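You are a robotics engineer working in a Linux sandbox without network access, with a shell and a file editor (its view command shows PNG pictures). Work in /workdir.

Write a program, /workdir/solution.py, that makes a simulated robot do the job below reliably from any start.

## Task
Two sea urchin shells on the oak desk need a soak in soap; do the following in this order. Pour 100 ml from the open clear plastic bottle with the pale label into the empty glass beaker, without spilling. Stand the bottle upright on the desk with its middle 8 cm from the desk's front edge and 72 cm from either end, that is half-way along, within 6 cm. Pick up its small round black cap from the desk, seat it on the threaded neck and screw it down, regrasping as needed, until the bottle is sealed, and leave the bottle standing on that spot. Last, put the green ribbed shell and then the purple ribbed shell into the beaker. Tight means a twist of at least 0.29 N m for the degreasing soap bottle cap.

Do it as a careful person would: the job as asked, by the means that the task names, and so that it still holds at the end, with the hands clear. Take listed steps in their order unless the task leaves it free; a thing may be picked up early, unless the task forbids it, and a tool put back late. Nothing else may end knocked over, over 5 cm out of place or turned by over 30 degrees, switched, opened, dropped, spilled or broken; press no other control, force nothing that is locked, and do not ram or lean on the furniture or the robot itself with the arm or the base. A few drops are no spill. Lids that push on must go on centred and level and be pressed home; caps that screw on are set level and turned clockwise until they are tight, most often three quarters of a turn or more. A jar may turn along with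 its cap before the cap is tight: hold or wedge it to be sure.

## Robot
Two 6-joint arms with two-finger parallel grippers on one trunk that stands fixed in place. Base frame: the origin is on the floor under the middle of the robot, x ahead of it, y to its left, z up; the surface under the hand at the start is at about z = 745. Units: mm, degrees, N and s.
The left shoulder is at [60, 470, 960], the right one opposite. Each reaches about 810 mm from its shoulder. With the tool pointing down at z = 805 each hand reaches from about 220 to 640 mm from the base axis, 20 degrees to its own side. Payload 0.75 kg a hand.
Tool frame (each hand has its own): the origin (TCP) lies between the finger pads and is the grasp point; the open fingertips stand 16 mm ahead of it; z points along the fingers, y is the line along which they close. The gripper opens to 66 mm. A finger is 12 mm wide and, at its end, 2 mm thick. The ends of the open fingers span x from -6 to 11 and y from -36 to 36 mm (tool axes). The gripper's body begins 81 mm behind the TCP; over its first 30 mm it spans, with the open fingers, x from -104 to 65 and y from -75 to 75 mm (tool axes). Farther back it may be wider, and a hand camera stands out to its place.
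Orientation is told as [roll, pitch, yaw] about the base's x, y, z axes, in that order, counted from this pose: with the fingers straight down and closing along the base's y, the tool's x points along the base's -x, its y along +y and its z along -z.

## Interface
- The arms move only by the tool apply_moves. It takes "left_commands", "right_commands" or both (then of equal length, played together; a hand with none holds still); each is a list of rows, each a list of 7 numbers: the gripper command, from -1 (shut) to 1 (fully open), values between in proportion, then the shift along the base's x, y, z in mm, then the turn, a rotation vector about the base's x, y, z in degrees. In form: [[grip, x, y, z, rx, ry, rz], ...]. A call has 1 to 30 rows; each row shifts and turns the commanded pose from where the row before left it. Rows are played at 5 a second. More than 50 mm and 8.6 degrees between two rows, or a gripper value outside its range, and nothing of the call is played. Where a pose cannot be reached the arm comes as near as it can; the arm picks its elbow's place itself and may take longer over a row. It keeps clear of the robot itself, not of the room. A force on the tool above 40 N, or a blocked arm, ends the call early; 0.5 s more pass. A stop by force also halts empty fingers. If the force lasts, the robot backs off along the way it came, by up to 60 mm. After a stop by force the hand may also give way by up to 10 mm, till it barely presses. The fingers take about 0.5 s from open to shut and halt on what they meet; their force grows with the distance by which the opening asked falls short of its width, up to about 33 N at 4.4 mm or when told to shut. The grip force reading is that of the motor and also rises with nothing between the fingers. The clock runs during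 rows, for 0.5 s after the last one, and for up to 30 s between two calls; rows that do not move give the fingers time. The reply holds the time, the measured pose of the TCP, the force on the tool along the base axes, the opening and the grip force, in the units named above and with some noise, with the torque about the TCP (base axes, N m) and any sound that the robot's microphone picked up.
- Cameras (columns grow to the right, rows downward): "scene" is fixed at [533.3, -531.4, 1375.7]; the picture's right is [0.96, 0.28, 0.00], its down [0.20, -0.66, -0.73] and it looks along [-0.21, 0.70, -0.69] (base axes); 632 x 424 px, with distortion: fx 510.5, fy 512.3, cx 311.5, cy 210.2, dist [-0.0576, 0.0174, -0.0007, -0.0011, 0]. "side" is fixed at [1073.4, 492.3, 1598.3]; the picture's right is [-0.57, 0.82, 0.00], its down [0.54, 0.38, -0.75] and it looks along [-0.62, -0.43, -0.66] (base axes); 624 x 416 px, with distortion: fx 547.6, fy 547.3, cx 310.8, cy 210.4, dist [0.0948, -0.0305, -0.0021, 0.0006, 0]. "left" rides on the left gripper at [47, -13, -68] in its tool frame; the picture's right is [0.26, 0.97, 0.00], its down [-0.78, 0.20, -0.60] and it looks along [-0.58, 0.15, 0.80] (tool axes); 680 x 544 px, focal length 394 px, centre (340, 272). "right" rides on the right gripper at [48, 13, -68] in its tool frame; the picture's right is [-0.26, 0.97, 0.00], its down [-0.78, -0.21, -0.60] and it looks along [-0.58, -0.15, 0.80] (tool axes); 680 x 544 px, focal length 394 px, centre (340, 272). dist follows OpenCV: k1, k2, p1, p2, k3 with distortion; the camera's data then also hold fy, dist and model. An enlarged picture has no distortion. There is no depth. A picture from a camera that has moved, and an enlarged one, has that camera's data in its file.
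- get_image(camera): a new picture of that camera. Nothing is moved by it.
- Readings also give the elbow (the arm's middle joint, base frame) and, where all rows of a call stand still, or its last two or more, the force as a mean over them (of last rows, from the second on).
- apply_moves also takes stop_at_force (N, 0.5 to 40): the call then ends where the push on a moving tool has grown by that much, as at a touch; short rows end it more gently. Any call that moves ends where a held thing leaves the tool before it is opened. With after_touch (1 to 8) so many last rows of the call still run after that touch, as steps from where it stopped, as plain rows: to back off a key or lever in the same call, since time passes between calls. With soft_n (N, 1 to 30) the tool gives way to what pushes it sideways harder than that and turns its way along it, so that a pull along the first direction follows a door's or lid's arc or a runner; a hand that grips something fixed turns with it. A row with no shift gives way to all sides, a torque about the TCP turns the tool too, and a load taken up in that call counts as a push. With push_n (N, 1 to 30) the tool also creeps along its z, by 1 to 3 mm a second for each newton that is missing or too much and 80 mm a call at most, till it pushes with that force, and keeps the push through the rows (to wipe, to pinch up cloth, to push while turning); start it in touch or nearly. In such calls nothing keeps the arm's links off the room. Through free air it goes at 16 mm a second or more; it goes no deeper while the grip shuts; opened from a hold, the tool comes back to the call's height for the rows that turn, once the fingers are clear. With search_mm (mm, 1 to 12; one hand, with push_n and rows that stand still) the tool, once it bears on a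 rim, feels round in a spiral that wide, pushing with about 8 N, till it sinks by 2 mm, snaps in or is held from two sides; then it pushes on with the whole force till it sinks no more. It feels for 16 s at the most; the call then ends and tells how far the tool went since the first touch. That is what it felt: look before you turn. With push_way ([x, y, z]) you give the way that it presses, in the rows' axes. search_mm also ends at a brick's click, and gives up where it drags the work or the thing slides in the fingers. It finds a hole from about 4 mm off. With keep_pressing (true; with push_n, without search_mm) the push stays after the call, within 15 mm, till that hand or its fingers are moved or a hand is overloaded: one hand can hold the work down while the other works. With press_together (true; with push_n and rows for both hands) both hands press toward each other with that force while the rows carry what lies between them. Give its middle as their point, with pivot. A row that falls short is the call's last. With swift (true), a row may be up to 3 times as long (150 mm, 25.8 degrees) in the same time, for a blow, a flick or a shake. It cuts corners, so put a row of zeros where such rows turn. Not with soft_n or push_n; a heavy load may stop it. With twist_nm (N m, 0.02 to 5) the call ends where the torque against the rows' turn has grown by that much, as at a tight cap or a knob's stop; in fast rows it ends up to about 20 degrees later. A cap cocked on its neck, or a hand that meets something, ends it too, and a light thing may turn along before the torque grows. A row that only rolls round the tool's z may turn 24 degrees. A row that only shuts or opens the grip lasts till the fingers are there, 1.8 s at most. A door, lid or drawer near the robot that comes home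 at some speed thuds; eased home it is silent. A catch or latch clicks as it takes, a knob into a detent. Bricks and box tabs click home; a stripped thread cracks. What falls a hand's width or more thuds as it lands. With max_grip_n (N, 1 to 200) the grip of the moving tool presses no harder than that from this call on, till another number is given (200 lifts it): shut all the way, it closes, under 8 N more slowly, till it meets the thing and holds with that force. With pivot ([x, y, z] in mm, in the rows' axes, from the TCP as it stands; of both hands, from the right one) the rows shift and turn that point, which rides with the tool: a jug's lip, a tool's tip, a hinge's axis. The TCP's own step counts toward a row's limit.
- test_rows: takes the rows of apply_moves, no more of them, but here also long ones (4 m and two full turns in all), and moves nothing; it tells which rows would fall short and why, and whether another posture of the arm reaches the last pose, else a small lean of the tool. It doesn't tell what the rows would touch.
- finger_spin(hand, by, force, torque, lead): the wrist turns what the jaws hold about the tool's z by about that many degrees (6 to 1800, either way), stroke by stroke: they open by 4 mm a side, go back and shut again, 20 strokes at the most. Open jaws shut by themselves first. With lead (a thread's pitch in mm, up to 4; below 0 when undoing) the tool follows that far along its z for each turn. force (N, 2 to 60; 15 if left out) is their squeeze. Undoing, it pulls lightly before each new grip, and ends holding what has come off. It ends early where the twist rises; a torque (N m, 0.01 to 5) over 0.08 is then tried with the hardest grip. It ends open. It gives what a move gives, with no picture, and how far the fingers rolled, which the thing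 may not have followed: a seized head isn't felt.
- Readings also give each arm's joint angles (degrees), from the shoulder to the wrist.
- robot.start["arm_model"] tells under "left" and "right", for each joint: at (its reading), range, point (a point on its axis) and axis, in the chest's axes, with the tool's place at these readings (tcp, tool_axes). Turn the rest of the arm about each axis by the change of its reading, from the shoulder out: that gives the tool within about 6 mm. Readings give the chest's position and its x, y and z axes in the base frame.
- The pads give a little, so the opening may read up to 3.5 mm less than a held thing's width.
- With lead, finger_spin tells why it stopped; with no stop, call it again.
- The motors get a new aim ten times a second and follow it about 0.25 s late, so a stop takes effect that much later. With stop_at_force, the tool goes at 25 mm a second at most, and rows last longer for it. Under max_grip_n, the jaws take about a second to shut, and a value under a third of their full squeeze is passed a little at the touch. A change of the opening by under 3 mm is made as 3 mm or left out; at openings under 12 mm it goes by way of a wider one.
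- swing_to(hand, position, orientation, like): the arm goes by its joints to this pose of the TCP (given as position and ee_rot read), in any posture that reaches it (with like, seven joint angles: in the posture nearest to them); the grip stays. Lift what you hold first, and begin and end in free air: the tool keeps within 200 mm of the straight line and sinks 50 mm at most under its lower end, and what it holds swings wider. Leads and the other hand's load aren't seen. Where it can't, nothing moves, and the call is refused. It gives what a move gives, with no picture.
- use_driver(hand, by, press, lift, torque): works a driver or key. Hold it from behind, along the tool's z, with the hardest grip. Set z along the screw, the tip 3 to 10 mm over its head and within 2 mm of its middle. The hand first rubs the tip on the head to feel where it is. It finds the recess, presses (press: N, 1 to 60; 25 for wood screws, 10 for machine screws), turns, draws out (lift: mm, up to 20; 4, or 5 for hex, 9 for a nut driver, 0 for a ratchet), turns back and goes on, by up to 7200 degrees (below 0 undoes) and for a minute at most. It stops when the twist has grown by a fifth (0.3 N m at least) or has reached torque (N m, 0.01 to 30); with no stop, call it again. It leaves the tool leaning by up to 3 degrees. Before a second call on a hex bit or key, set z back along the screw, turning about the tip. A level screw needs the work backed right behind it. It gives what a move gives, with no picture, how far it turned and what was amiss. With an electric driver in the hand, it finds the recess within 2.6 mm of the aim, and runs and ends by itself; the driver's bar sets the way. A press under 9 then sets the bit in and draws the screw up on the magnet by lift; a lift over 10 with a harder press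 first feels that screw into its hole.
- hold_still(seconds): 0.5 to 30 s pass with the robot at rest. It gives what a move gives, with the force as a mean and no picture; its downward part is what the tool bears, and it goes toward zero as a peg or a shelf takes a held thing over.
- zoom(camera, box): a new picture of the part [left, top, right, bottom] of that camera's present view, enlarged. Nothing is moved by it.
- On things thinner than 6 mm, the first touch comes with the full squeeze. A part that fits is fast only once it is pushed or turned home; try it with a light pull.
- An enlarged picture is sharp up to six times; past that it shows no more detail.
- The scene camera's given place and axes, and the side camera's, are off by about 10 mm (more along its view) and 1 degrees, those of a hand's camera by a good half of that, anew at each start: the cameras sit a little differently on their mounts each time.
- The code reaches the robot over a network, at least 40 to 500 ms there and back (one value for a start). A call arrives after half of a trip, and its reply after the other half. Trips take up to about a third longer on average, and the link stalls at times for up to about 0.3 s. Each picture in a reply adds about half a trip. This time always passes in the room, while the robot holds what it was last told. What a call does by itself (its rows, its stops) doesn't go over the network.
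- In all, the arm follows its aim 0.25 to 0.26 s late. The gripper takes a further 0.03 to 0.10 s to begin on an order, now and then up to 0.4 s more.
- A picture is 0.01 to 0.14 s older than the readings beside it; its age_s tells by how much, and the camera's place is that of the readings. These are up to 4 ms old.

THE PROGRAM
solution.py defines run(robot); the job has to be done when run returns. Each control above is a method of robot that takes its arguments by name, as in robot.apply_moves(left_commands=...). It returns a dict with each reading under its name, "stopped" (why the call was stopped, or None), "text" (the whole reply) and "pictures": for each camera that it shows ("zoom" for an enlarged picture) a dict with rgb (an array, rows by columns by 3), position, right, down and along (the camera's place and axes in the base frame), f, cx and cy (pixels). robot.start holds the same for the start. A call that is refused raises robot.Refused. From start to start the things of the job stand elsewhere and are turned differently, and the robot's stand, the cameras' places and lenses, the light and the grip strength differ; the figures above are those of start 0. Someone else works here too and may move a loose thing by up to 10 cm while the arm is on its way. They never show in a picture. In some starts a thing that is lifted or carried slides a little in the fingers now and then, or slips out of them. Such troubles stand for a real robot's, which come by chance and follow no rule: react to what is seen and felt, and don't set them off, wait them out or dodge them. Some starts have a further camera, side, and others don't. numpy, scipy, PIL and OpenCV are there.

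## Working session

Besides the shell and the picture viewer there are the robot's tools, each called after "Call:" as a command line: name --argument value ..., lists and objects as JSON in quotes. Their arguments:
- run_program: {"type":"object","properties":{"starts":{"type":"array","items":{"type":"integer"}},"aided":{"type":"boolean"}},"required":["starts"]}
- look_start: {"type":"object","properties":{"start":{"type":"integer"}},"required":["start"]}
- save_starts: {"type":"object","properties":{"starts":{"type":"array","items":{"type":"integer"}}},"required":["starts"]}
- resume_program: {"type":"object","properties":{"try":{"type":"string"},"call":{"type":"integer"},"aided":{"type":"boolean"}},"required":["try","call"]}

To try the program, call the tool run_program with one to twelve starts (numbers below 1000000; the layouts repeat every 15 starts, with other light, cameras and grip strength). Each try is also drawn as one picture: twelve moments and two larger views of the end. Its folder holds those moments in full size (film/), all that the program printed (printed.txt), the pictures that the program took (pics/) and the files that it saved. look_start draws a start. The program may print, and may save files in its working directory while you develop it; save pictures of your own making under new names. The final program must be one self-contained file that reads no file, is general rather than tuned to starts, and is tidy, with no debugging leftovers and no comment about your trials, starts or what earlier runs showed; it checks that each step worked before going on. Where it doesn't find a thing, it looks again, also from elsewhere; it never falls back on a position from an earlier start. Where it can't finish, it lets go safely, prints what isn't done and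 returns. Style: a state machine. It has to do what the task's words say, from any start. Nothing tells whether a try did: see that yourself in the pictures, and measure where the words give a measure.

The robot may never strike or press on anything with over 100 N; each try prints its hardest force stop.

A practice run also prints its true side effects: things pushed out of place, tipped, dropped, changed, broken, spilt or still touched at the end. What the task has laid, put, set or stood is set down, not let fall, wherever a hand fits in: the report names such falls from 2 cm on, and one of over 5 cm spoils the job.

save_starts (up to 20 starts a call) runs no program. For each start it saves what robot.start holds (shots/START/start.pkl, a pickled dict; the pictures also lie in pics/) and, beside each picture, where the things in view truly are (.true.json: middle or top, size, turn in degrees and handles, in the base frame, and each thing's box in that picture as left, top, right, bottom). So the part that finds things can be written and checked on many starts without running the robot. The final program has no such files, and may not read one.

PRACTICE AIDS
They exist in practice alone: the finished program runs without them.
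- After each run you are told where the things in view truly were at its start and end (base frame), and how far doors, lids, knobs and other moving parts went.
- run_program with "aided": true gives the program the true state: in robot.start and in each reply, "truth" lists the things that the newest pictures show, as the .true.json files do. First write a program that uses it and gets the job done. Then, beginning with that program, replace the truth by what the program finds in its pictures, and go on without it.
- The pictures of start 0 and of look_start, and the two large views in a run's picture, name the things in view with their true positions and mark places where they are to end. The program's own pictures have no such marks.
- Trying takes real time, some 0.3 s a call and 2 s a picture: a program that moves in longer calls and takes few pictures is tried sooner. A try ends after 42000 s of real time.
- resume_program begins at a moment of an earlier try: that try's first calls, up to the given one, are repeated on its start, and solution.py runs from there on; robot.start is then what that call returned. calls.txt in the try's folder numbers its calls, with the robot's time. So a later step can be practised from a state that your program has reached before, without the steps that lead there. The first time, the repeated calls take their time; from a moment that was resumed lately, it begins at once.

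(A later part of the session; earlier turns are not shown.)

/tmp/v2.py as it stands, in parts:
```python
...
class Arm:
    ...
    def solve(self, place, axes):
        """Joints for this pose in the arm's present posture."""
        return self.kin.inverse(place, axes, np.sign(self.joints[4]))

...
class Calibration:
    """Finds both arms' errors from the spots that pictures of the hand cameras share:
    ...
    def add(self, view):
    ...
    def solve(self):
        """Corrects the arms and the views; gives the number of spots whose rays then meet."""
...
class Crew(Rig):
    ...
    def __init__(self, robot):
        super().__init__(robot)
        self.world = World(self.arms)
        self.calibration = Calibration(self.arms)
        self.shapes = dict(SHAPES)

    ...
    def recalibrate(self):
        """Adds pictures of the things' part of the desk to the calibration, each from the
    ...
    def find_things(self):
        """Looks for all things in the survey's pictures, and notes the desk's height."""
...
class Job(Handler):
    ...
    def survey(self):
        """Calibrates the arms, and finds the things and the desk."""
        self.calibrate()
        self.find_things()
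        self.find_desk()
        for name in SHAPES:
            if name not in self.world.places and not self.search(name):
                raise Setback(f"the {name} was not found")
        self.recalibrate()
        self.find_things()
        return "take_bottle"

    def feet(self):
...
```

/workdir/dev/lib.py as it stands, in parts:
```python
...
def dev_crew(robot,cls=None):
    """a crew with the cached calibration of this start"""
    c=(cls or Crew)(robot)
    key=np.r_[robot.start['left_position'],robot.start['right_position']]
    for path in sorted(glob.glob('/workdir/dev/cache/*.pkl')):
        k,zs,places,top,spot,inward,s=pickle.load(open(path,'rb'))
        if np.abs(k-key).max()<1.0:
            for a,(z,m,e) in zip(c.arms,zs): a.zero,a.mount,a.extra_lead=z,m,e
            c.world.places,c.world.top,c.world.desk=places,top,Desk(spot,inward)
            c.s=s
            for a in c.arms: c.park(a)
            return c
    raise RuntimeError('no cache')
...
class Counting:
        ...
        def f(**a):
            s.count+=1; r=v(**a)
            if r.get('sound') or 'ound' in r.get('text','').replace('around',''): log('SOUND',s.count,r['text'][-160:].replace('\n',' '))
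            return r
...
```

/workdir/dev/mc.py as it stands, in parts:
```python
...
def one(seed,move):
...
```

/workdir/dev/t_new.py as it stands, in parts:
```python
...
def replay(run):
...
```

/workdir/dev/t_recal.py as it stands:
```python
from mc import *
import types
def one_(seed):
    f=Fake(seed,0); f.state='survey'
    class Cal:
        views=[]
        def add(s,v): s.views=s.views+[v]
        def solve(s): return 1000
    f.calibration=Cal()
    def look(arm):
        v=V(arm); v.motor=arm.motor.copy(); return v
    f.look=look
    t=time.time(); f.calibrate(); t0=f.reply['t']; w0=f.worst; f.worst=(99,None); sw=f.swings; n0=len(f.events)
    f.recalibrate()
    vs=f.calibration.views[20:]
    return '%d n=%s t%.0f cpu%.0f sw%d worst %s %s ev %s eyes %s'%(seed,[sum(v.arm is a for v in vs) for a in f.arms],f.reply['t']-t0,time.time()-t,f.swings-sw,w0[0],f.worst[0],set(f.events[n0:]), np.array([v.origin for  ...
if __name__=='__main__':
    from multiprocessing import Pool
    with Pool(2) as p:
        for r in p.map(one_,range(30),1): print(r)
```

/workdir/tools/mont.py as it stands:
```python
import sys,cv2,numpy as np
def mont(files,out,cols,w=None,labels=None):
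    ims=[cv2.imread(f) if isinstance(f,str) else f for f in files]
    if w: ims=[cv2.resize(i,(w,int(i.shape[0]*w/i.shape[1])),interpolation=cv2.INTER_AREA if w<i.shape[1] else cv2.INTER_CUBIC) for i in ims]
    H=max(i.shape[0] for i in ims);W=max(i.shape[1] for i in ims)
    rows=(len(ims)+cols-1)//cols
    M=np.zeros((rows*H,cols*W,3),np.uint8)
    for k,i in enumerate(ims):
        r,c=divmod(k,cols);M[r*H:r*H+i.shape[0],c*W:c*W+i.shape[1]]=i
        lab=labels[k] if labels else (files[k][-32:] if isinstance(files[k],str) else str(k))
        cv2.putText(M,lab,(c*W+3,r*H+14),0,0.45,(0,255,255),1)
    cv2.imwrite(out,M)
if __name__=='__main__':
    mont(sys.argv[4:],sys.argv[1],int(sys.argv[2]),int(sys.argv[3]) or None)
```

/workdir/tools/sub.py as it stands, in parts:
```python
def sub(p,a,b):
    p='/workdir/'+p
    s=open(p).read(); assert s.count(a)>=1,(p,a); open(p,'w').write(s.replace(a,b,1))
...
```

View /workdir/view/m.png

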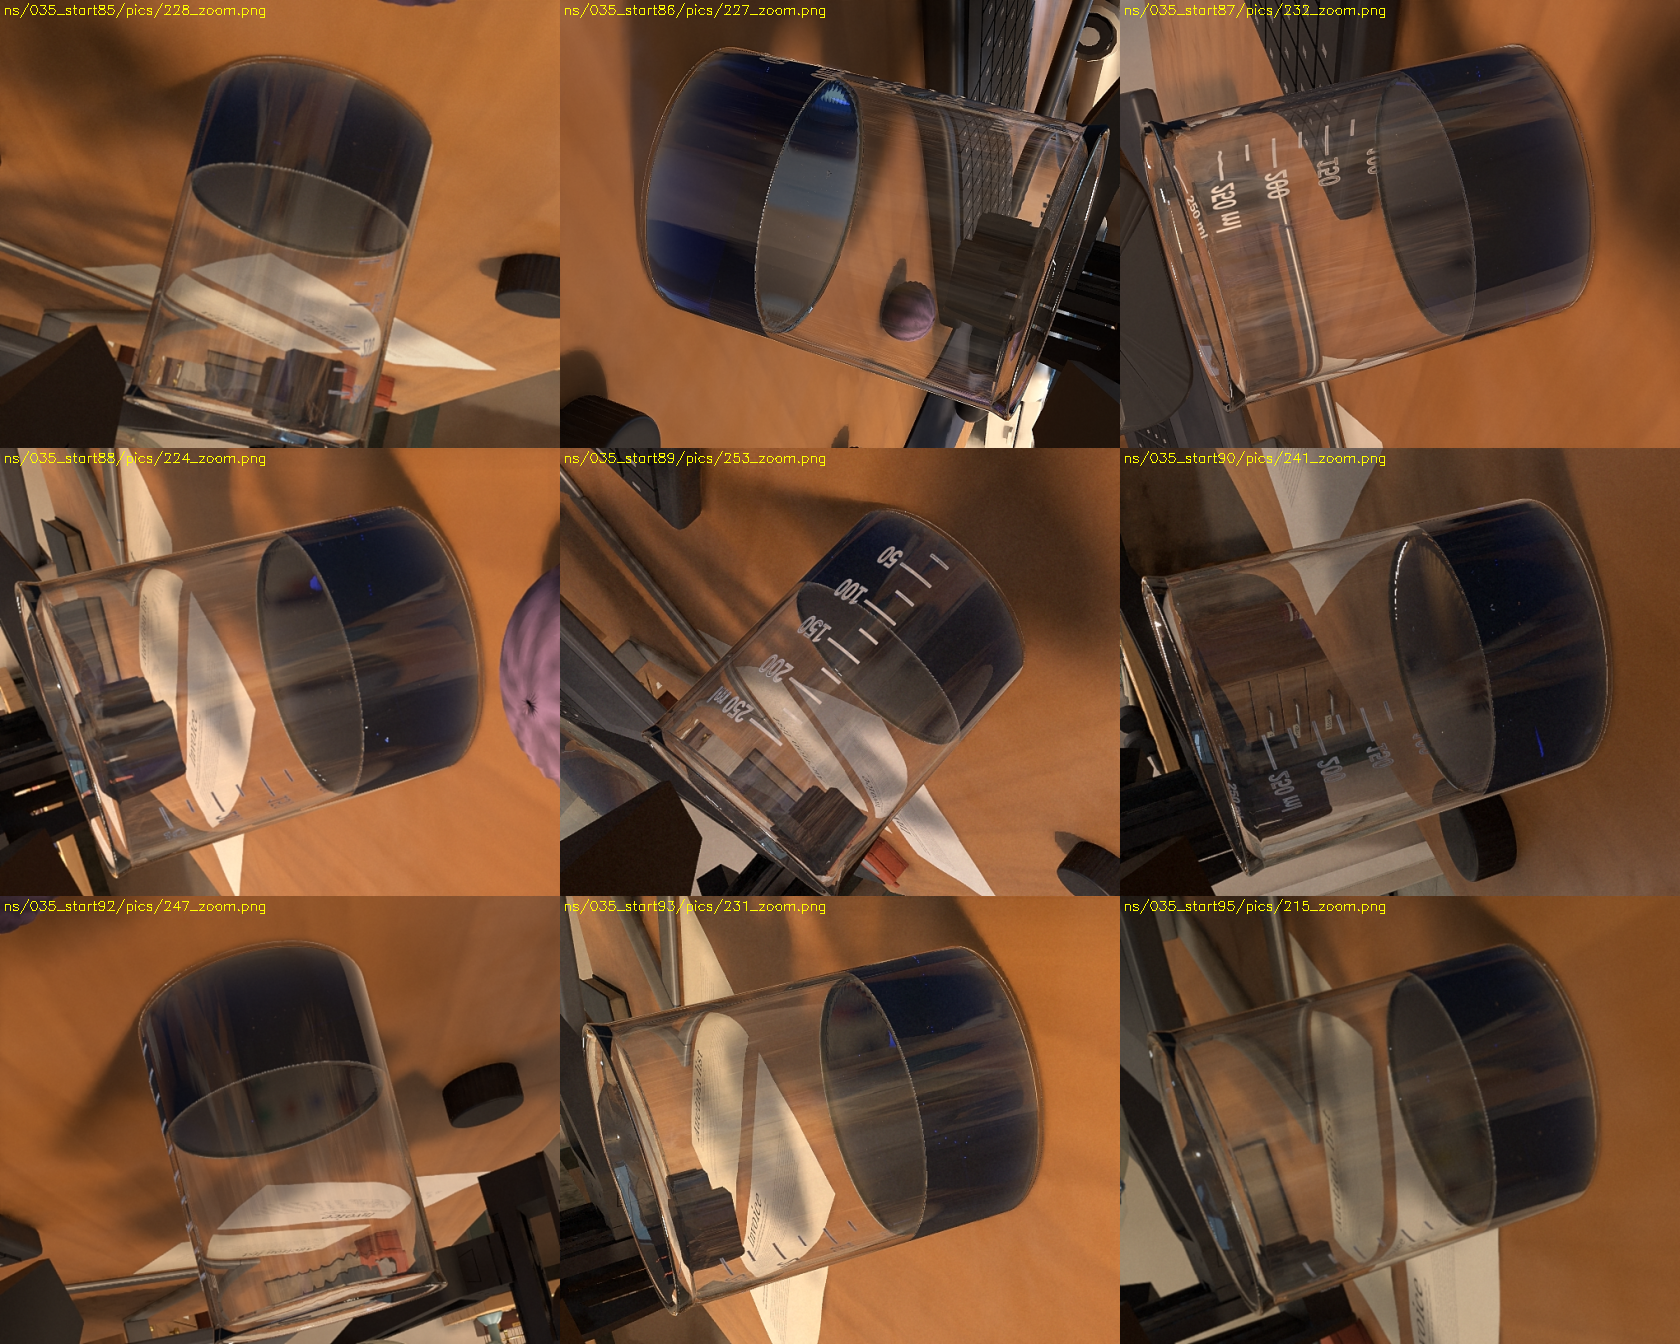

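```bash
cd /workdir && python tools/mont.py view/m.png 3 500 runs/035_start91/pics/153_left.png runs/035_start94/pics/130_left.png runs/035_start96/pics/128_right.png; cd dev; cat > /tmp/mem.py <<'E'
import sys; sys.path.insert(0,'/workdir/dev')
import resource,time
from t_new import *
lib.log=lambda *a:None
m=lambda:resource.getrusage(resource.RUSAGE_SELF).ru_maxrss//1024
print(m()); t=time.process_time()
c,V=replay('035_start96'); print(len(V),m(),time.process_time()-t); t=time.process_time()
for v in list(V.values())[21:]: c.calibration.add(v)
c.calibration.solve(); print(m(),time.process_time()-t); t=time.process_time()
c.find_things(); print(m(),time.process_time()-t)
import mc; f,r=mc.one(6,0); print(r,m())
E
OMP_NUM_THREADS=1 python /tmp/mem.py
```

```text
84
33 233 6.0404894659999995
245 5.3361751900000005
433 12.878409417999999
6 L6 ok t261 cpu10 sw5 worst (10.5, 'pour')    433
```

View /workdir/view/m.png

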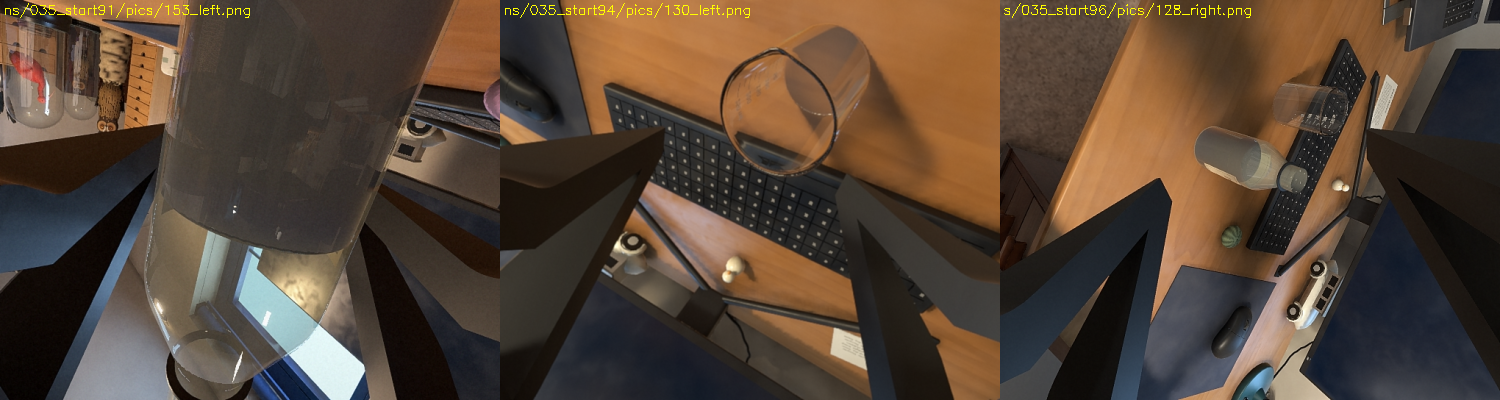

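```bash
cd /workdir && uptime; for d in runs/02[6-9]_* runs/030_* runs/031_* runs/034_*; do [ -f $d/out.txt ] && echo "$(basename $d) $(grep -E '^tip|first gush' $d/out.txt | sed -E 's/^first gush ([0-9.]+) .*[ \[]([0-9]+)\]$/F\1:\2/; s/^tip [0-9.]+ ([0-9.]+) [0-9.]+ ([0-9]) .*[ \[]([0-9]+)\]$/\2x\1:\3/; s/^tip [0-9.]+ ([0-9.]+) [0-9.]+ ([0-9]) \[([0-9]+)\]$/\2x\1:\3/' | tr '\n' ' ')"; done | awk 'NF>1' | cut -c1-130
```

```text
 22:15:22 up 15:11,  0 users,  load average: 0.29, 0.11, 0.44
030_start57 F90.0:52 3x7.5:91 1x7.5:103 
030_start59 F87.0:27 3x7.5:77 1x7.5:77 1x8.2:77 1x8.9:86 1x8.9:98 
030_start63 F89.0:45 3x7.5:87 1x7.5:87 1x8.2:95 1x8.2:106 
030_start68 F91.0:60 3x7.5:94 1x7.5:103 
030_start69 F92.0:66 1x7.5:78 1x7.5:89 1x7.5:102 
030_start70 F89.0:47 3x7.5:85 1x7.5:85 1x8.2:94 1x8.2:107 
030_start71 F92.0:66 1x7.5:76 1x7.5:87 1x7.5:100 
030_start72 F91.0:66 1x7.5:66 1x8.2:76 1x8.2:88 1x8.2:100 
034_start72 F90.0:54 3x7.5:94 1x7.5:106 
034_start73 F91.0:55 3x7.5:96 
034_start74 F92.0:57 3x7.5:102 
034_start76 F89.0:44 3x7.5:87 1x7.5:87 1x8.2:95 1x8.2:106 
```

```bash
cd /workdir && cat > /tmp/e.py <<'E'
from sub import sub
sub('src/p70_crew.py','''        self.calibration = Calibration(self.arms)
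        self.shapes''','''        self.calibration = None     # kept while the survey lasts
        self.shapes''')
sub('src/p90_job.py','''        self.recalibrate()
        self.find_things()
''','''        self.recalibrate()
        self.find_things()
        self.calibration = None
''')
sub('dev/t_new.py','''V={}
''','''V={}; c.calibration=Calibration(c.arms)
''')
sub('dev/t_recal.py','''    f.calibration=Cal()
''','''    lib.Calibration=lambda arms:Cal()
''')
E
PYTHONPATH=tools python /tmp/e.py; cd dev; OMP_NUM_THREADS=1 python /tmp/t4.py 032_start73 032_start81; cd ..; python tools/build.py /workdir/solution.py; diff /tmp/v2.py solution.py; python -m pyflakes solution.py 2>&1 | head; python - <<'E'
import cv2,numpy as np,glob
ims=[]
for s in (85,86,87,88,89,90,92,93,95):
    im=cv2.imread(f'/workdir/runs/035_start{s}/film.png')[600:,:640]
    cv2.putText(im,str(s),(30,30),0,0.9,(255,255,255),2); ims.append(im)
cv2.imwrite('/workdir/view/m.png',np.vstack([np.hstack(ims[i:i+3]) for i in (0,3,6)]))
E
```

```text
032_start73 1429 6s 5 [ 5.49 -4.06 -2.98] [1.85 1.98 0.36] [0.56 0.73]
032_start81 2308 6s 5 [-5.49 -1.61 -1.04] [0.83 0.76 0.74] [2.65 0.6 ]
left? 6 Units are mm, degrees, N and ml; places are in the robot's base frame.
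left? 109 same way round on both arms; all methods also take stacks of them."""
left? 533 can read as a force that stops it; then it goes on from there, a few times at most."""
left? 2163 raises a Setback; then the hands recover and the state is tried again."""
2434 lines
unused ['_', '__getitem__']
458a459,460
>         for earlier in self.views:
>             earlier.tones = None        # to spare memory
796c798
<     total, seen = np.zeros((2, 16, rows, cols), np.float32)
---
>     spokes, seen = np.zeros((16, rows, cols), np.float32), np.ones((16, rows, cols), np.uint8)
803c805
<             np.add(total[k], score, out=total[k], where=known)
---
>             np.add(spokes[k], score, out=spokes[k], where=known)
805c807,808
<     spokes = np.sort(total / (seen + 1.0), axis=0)
---
>     spokes /= seen
>     spokes.sort(axis=0)
1129c1132
<         self.calibration = Calibration(self.arms)
---
>         self.calibration = None     # kept while the survey lasts
1177a1181,1182
>         """Takes the survey's pictures, and calibrates the arms by them."""
>         self.calibration = Calibration(self.arms)
1221c1226
<         world = self.world
---
>         world, views = self.world, self.calibration.views[:2 * len(SURVEY)]
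1223c1228
<             foot = self.spot(name, self.calibration.views, world.top, free=np.eye(3))
---
>             foot = self.spot(name, views, world.top, free=np.eye(3))
1719c1724
<     FIRST_GUSH, CLOSE_ENOUGH = 26.0, 5.0
---
>     FIRST_GUSH, CLOSE_ENOUGH = 26.0, 6.0
2253a2259
>         self.calibration = None
python3.13: No module named pyflakes
```

View /workdir/view/m.png

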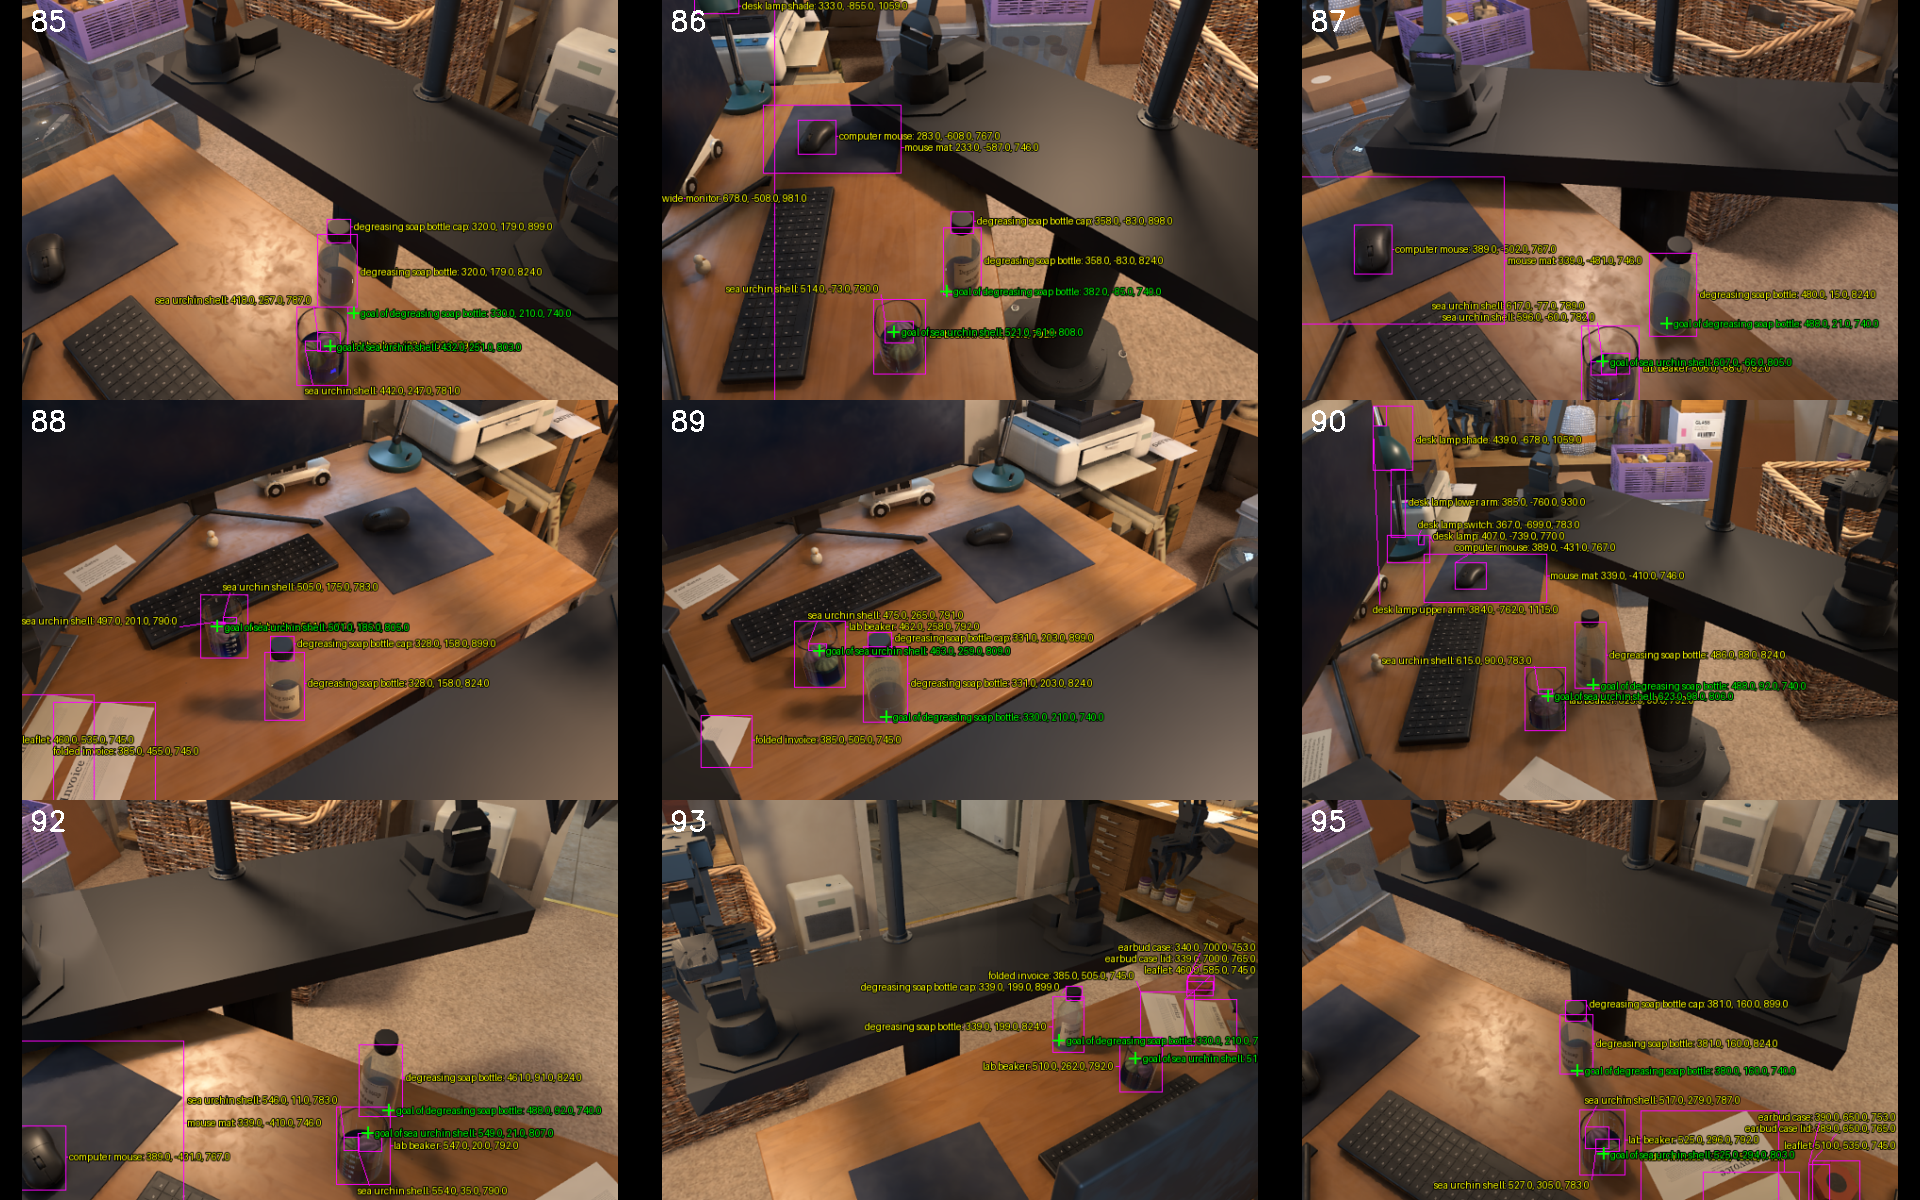

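```bash
cd /workdir && cp solution.py /tmp/v3.py && cp solution.py view/v3.py && python -c "import solution"; (nohup sh -c 'for i in $(seq 1 500); do echo $(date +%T) $(free -m | sed -n 2p); sleep 20; done' > /tmp/memlog.txt 2>&1 &)
```

```text
(no output)
```

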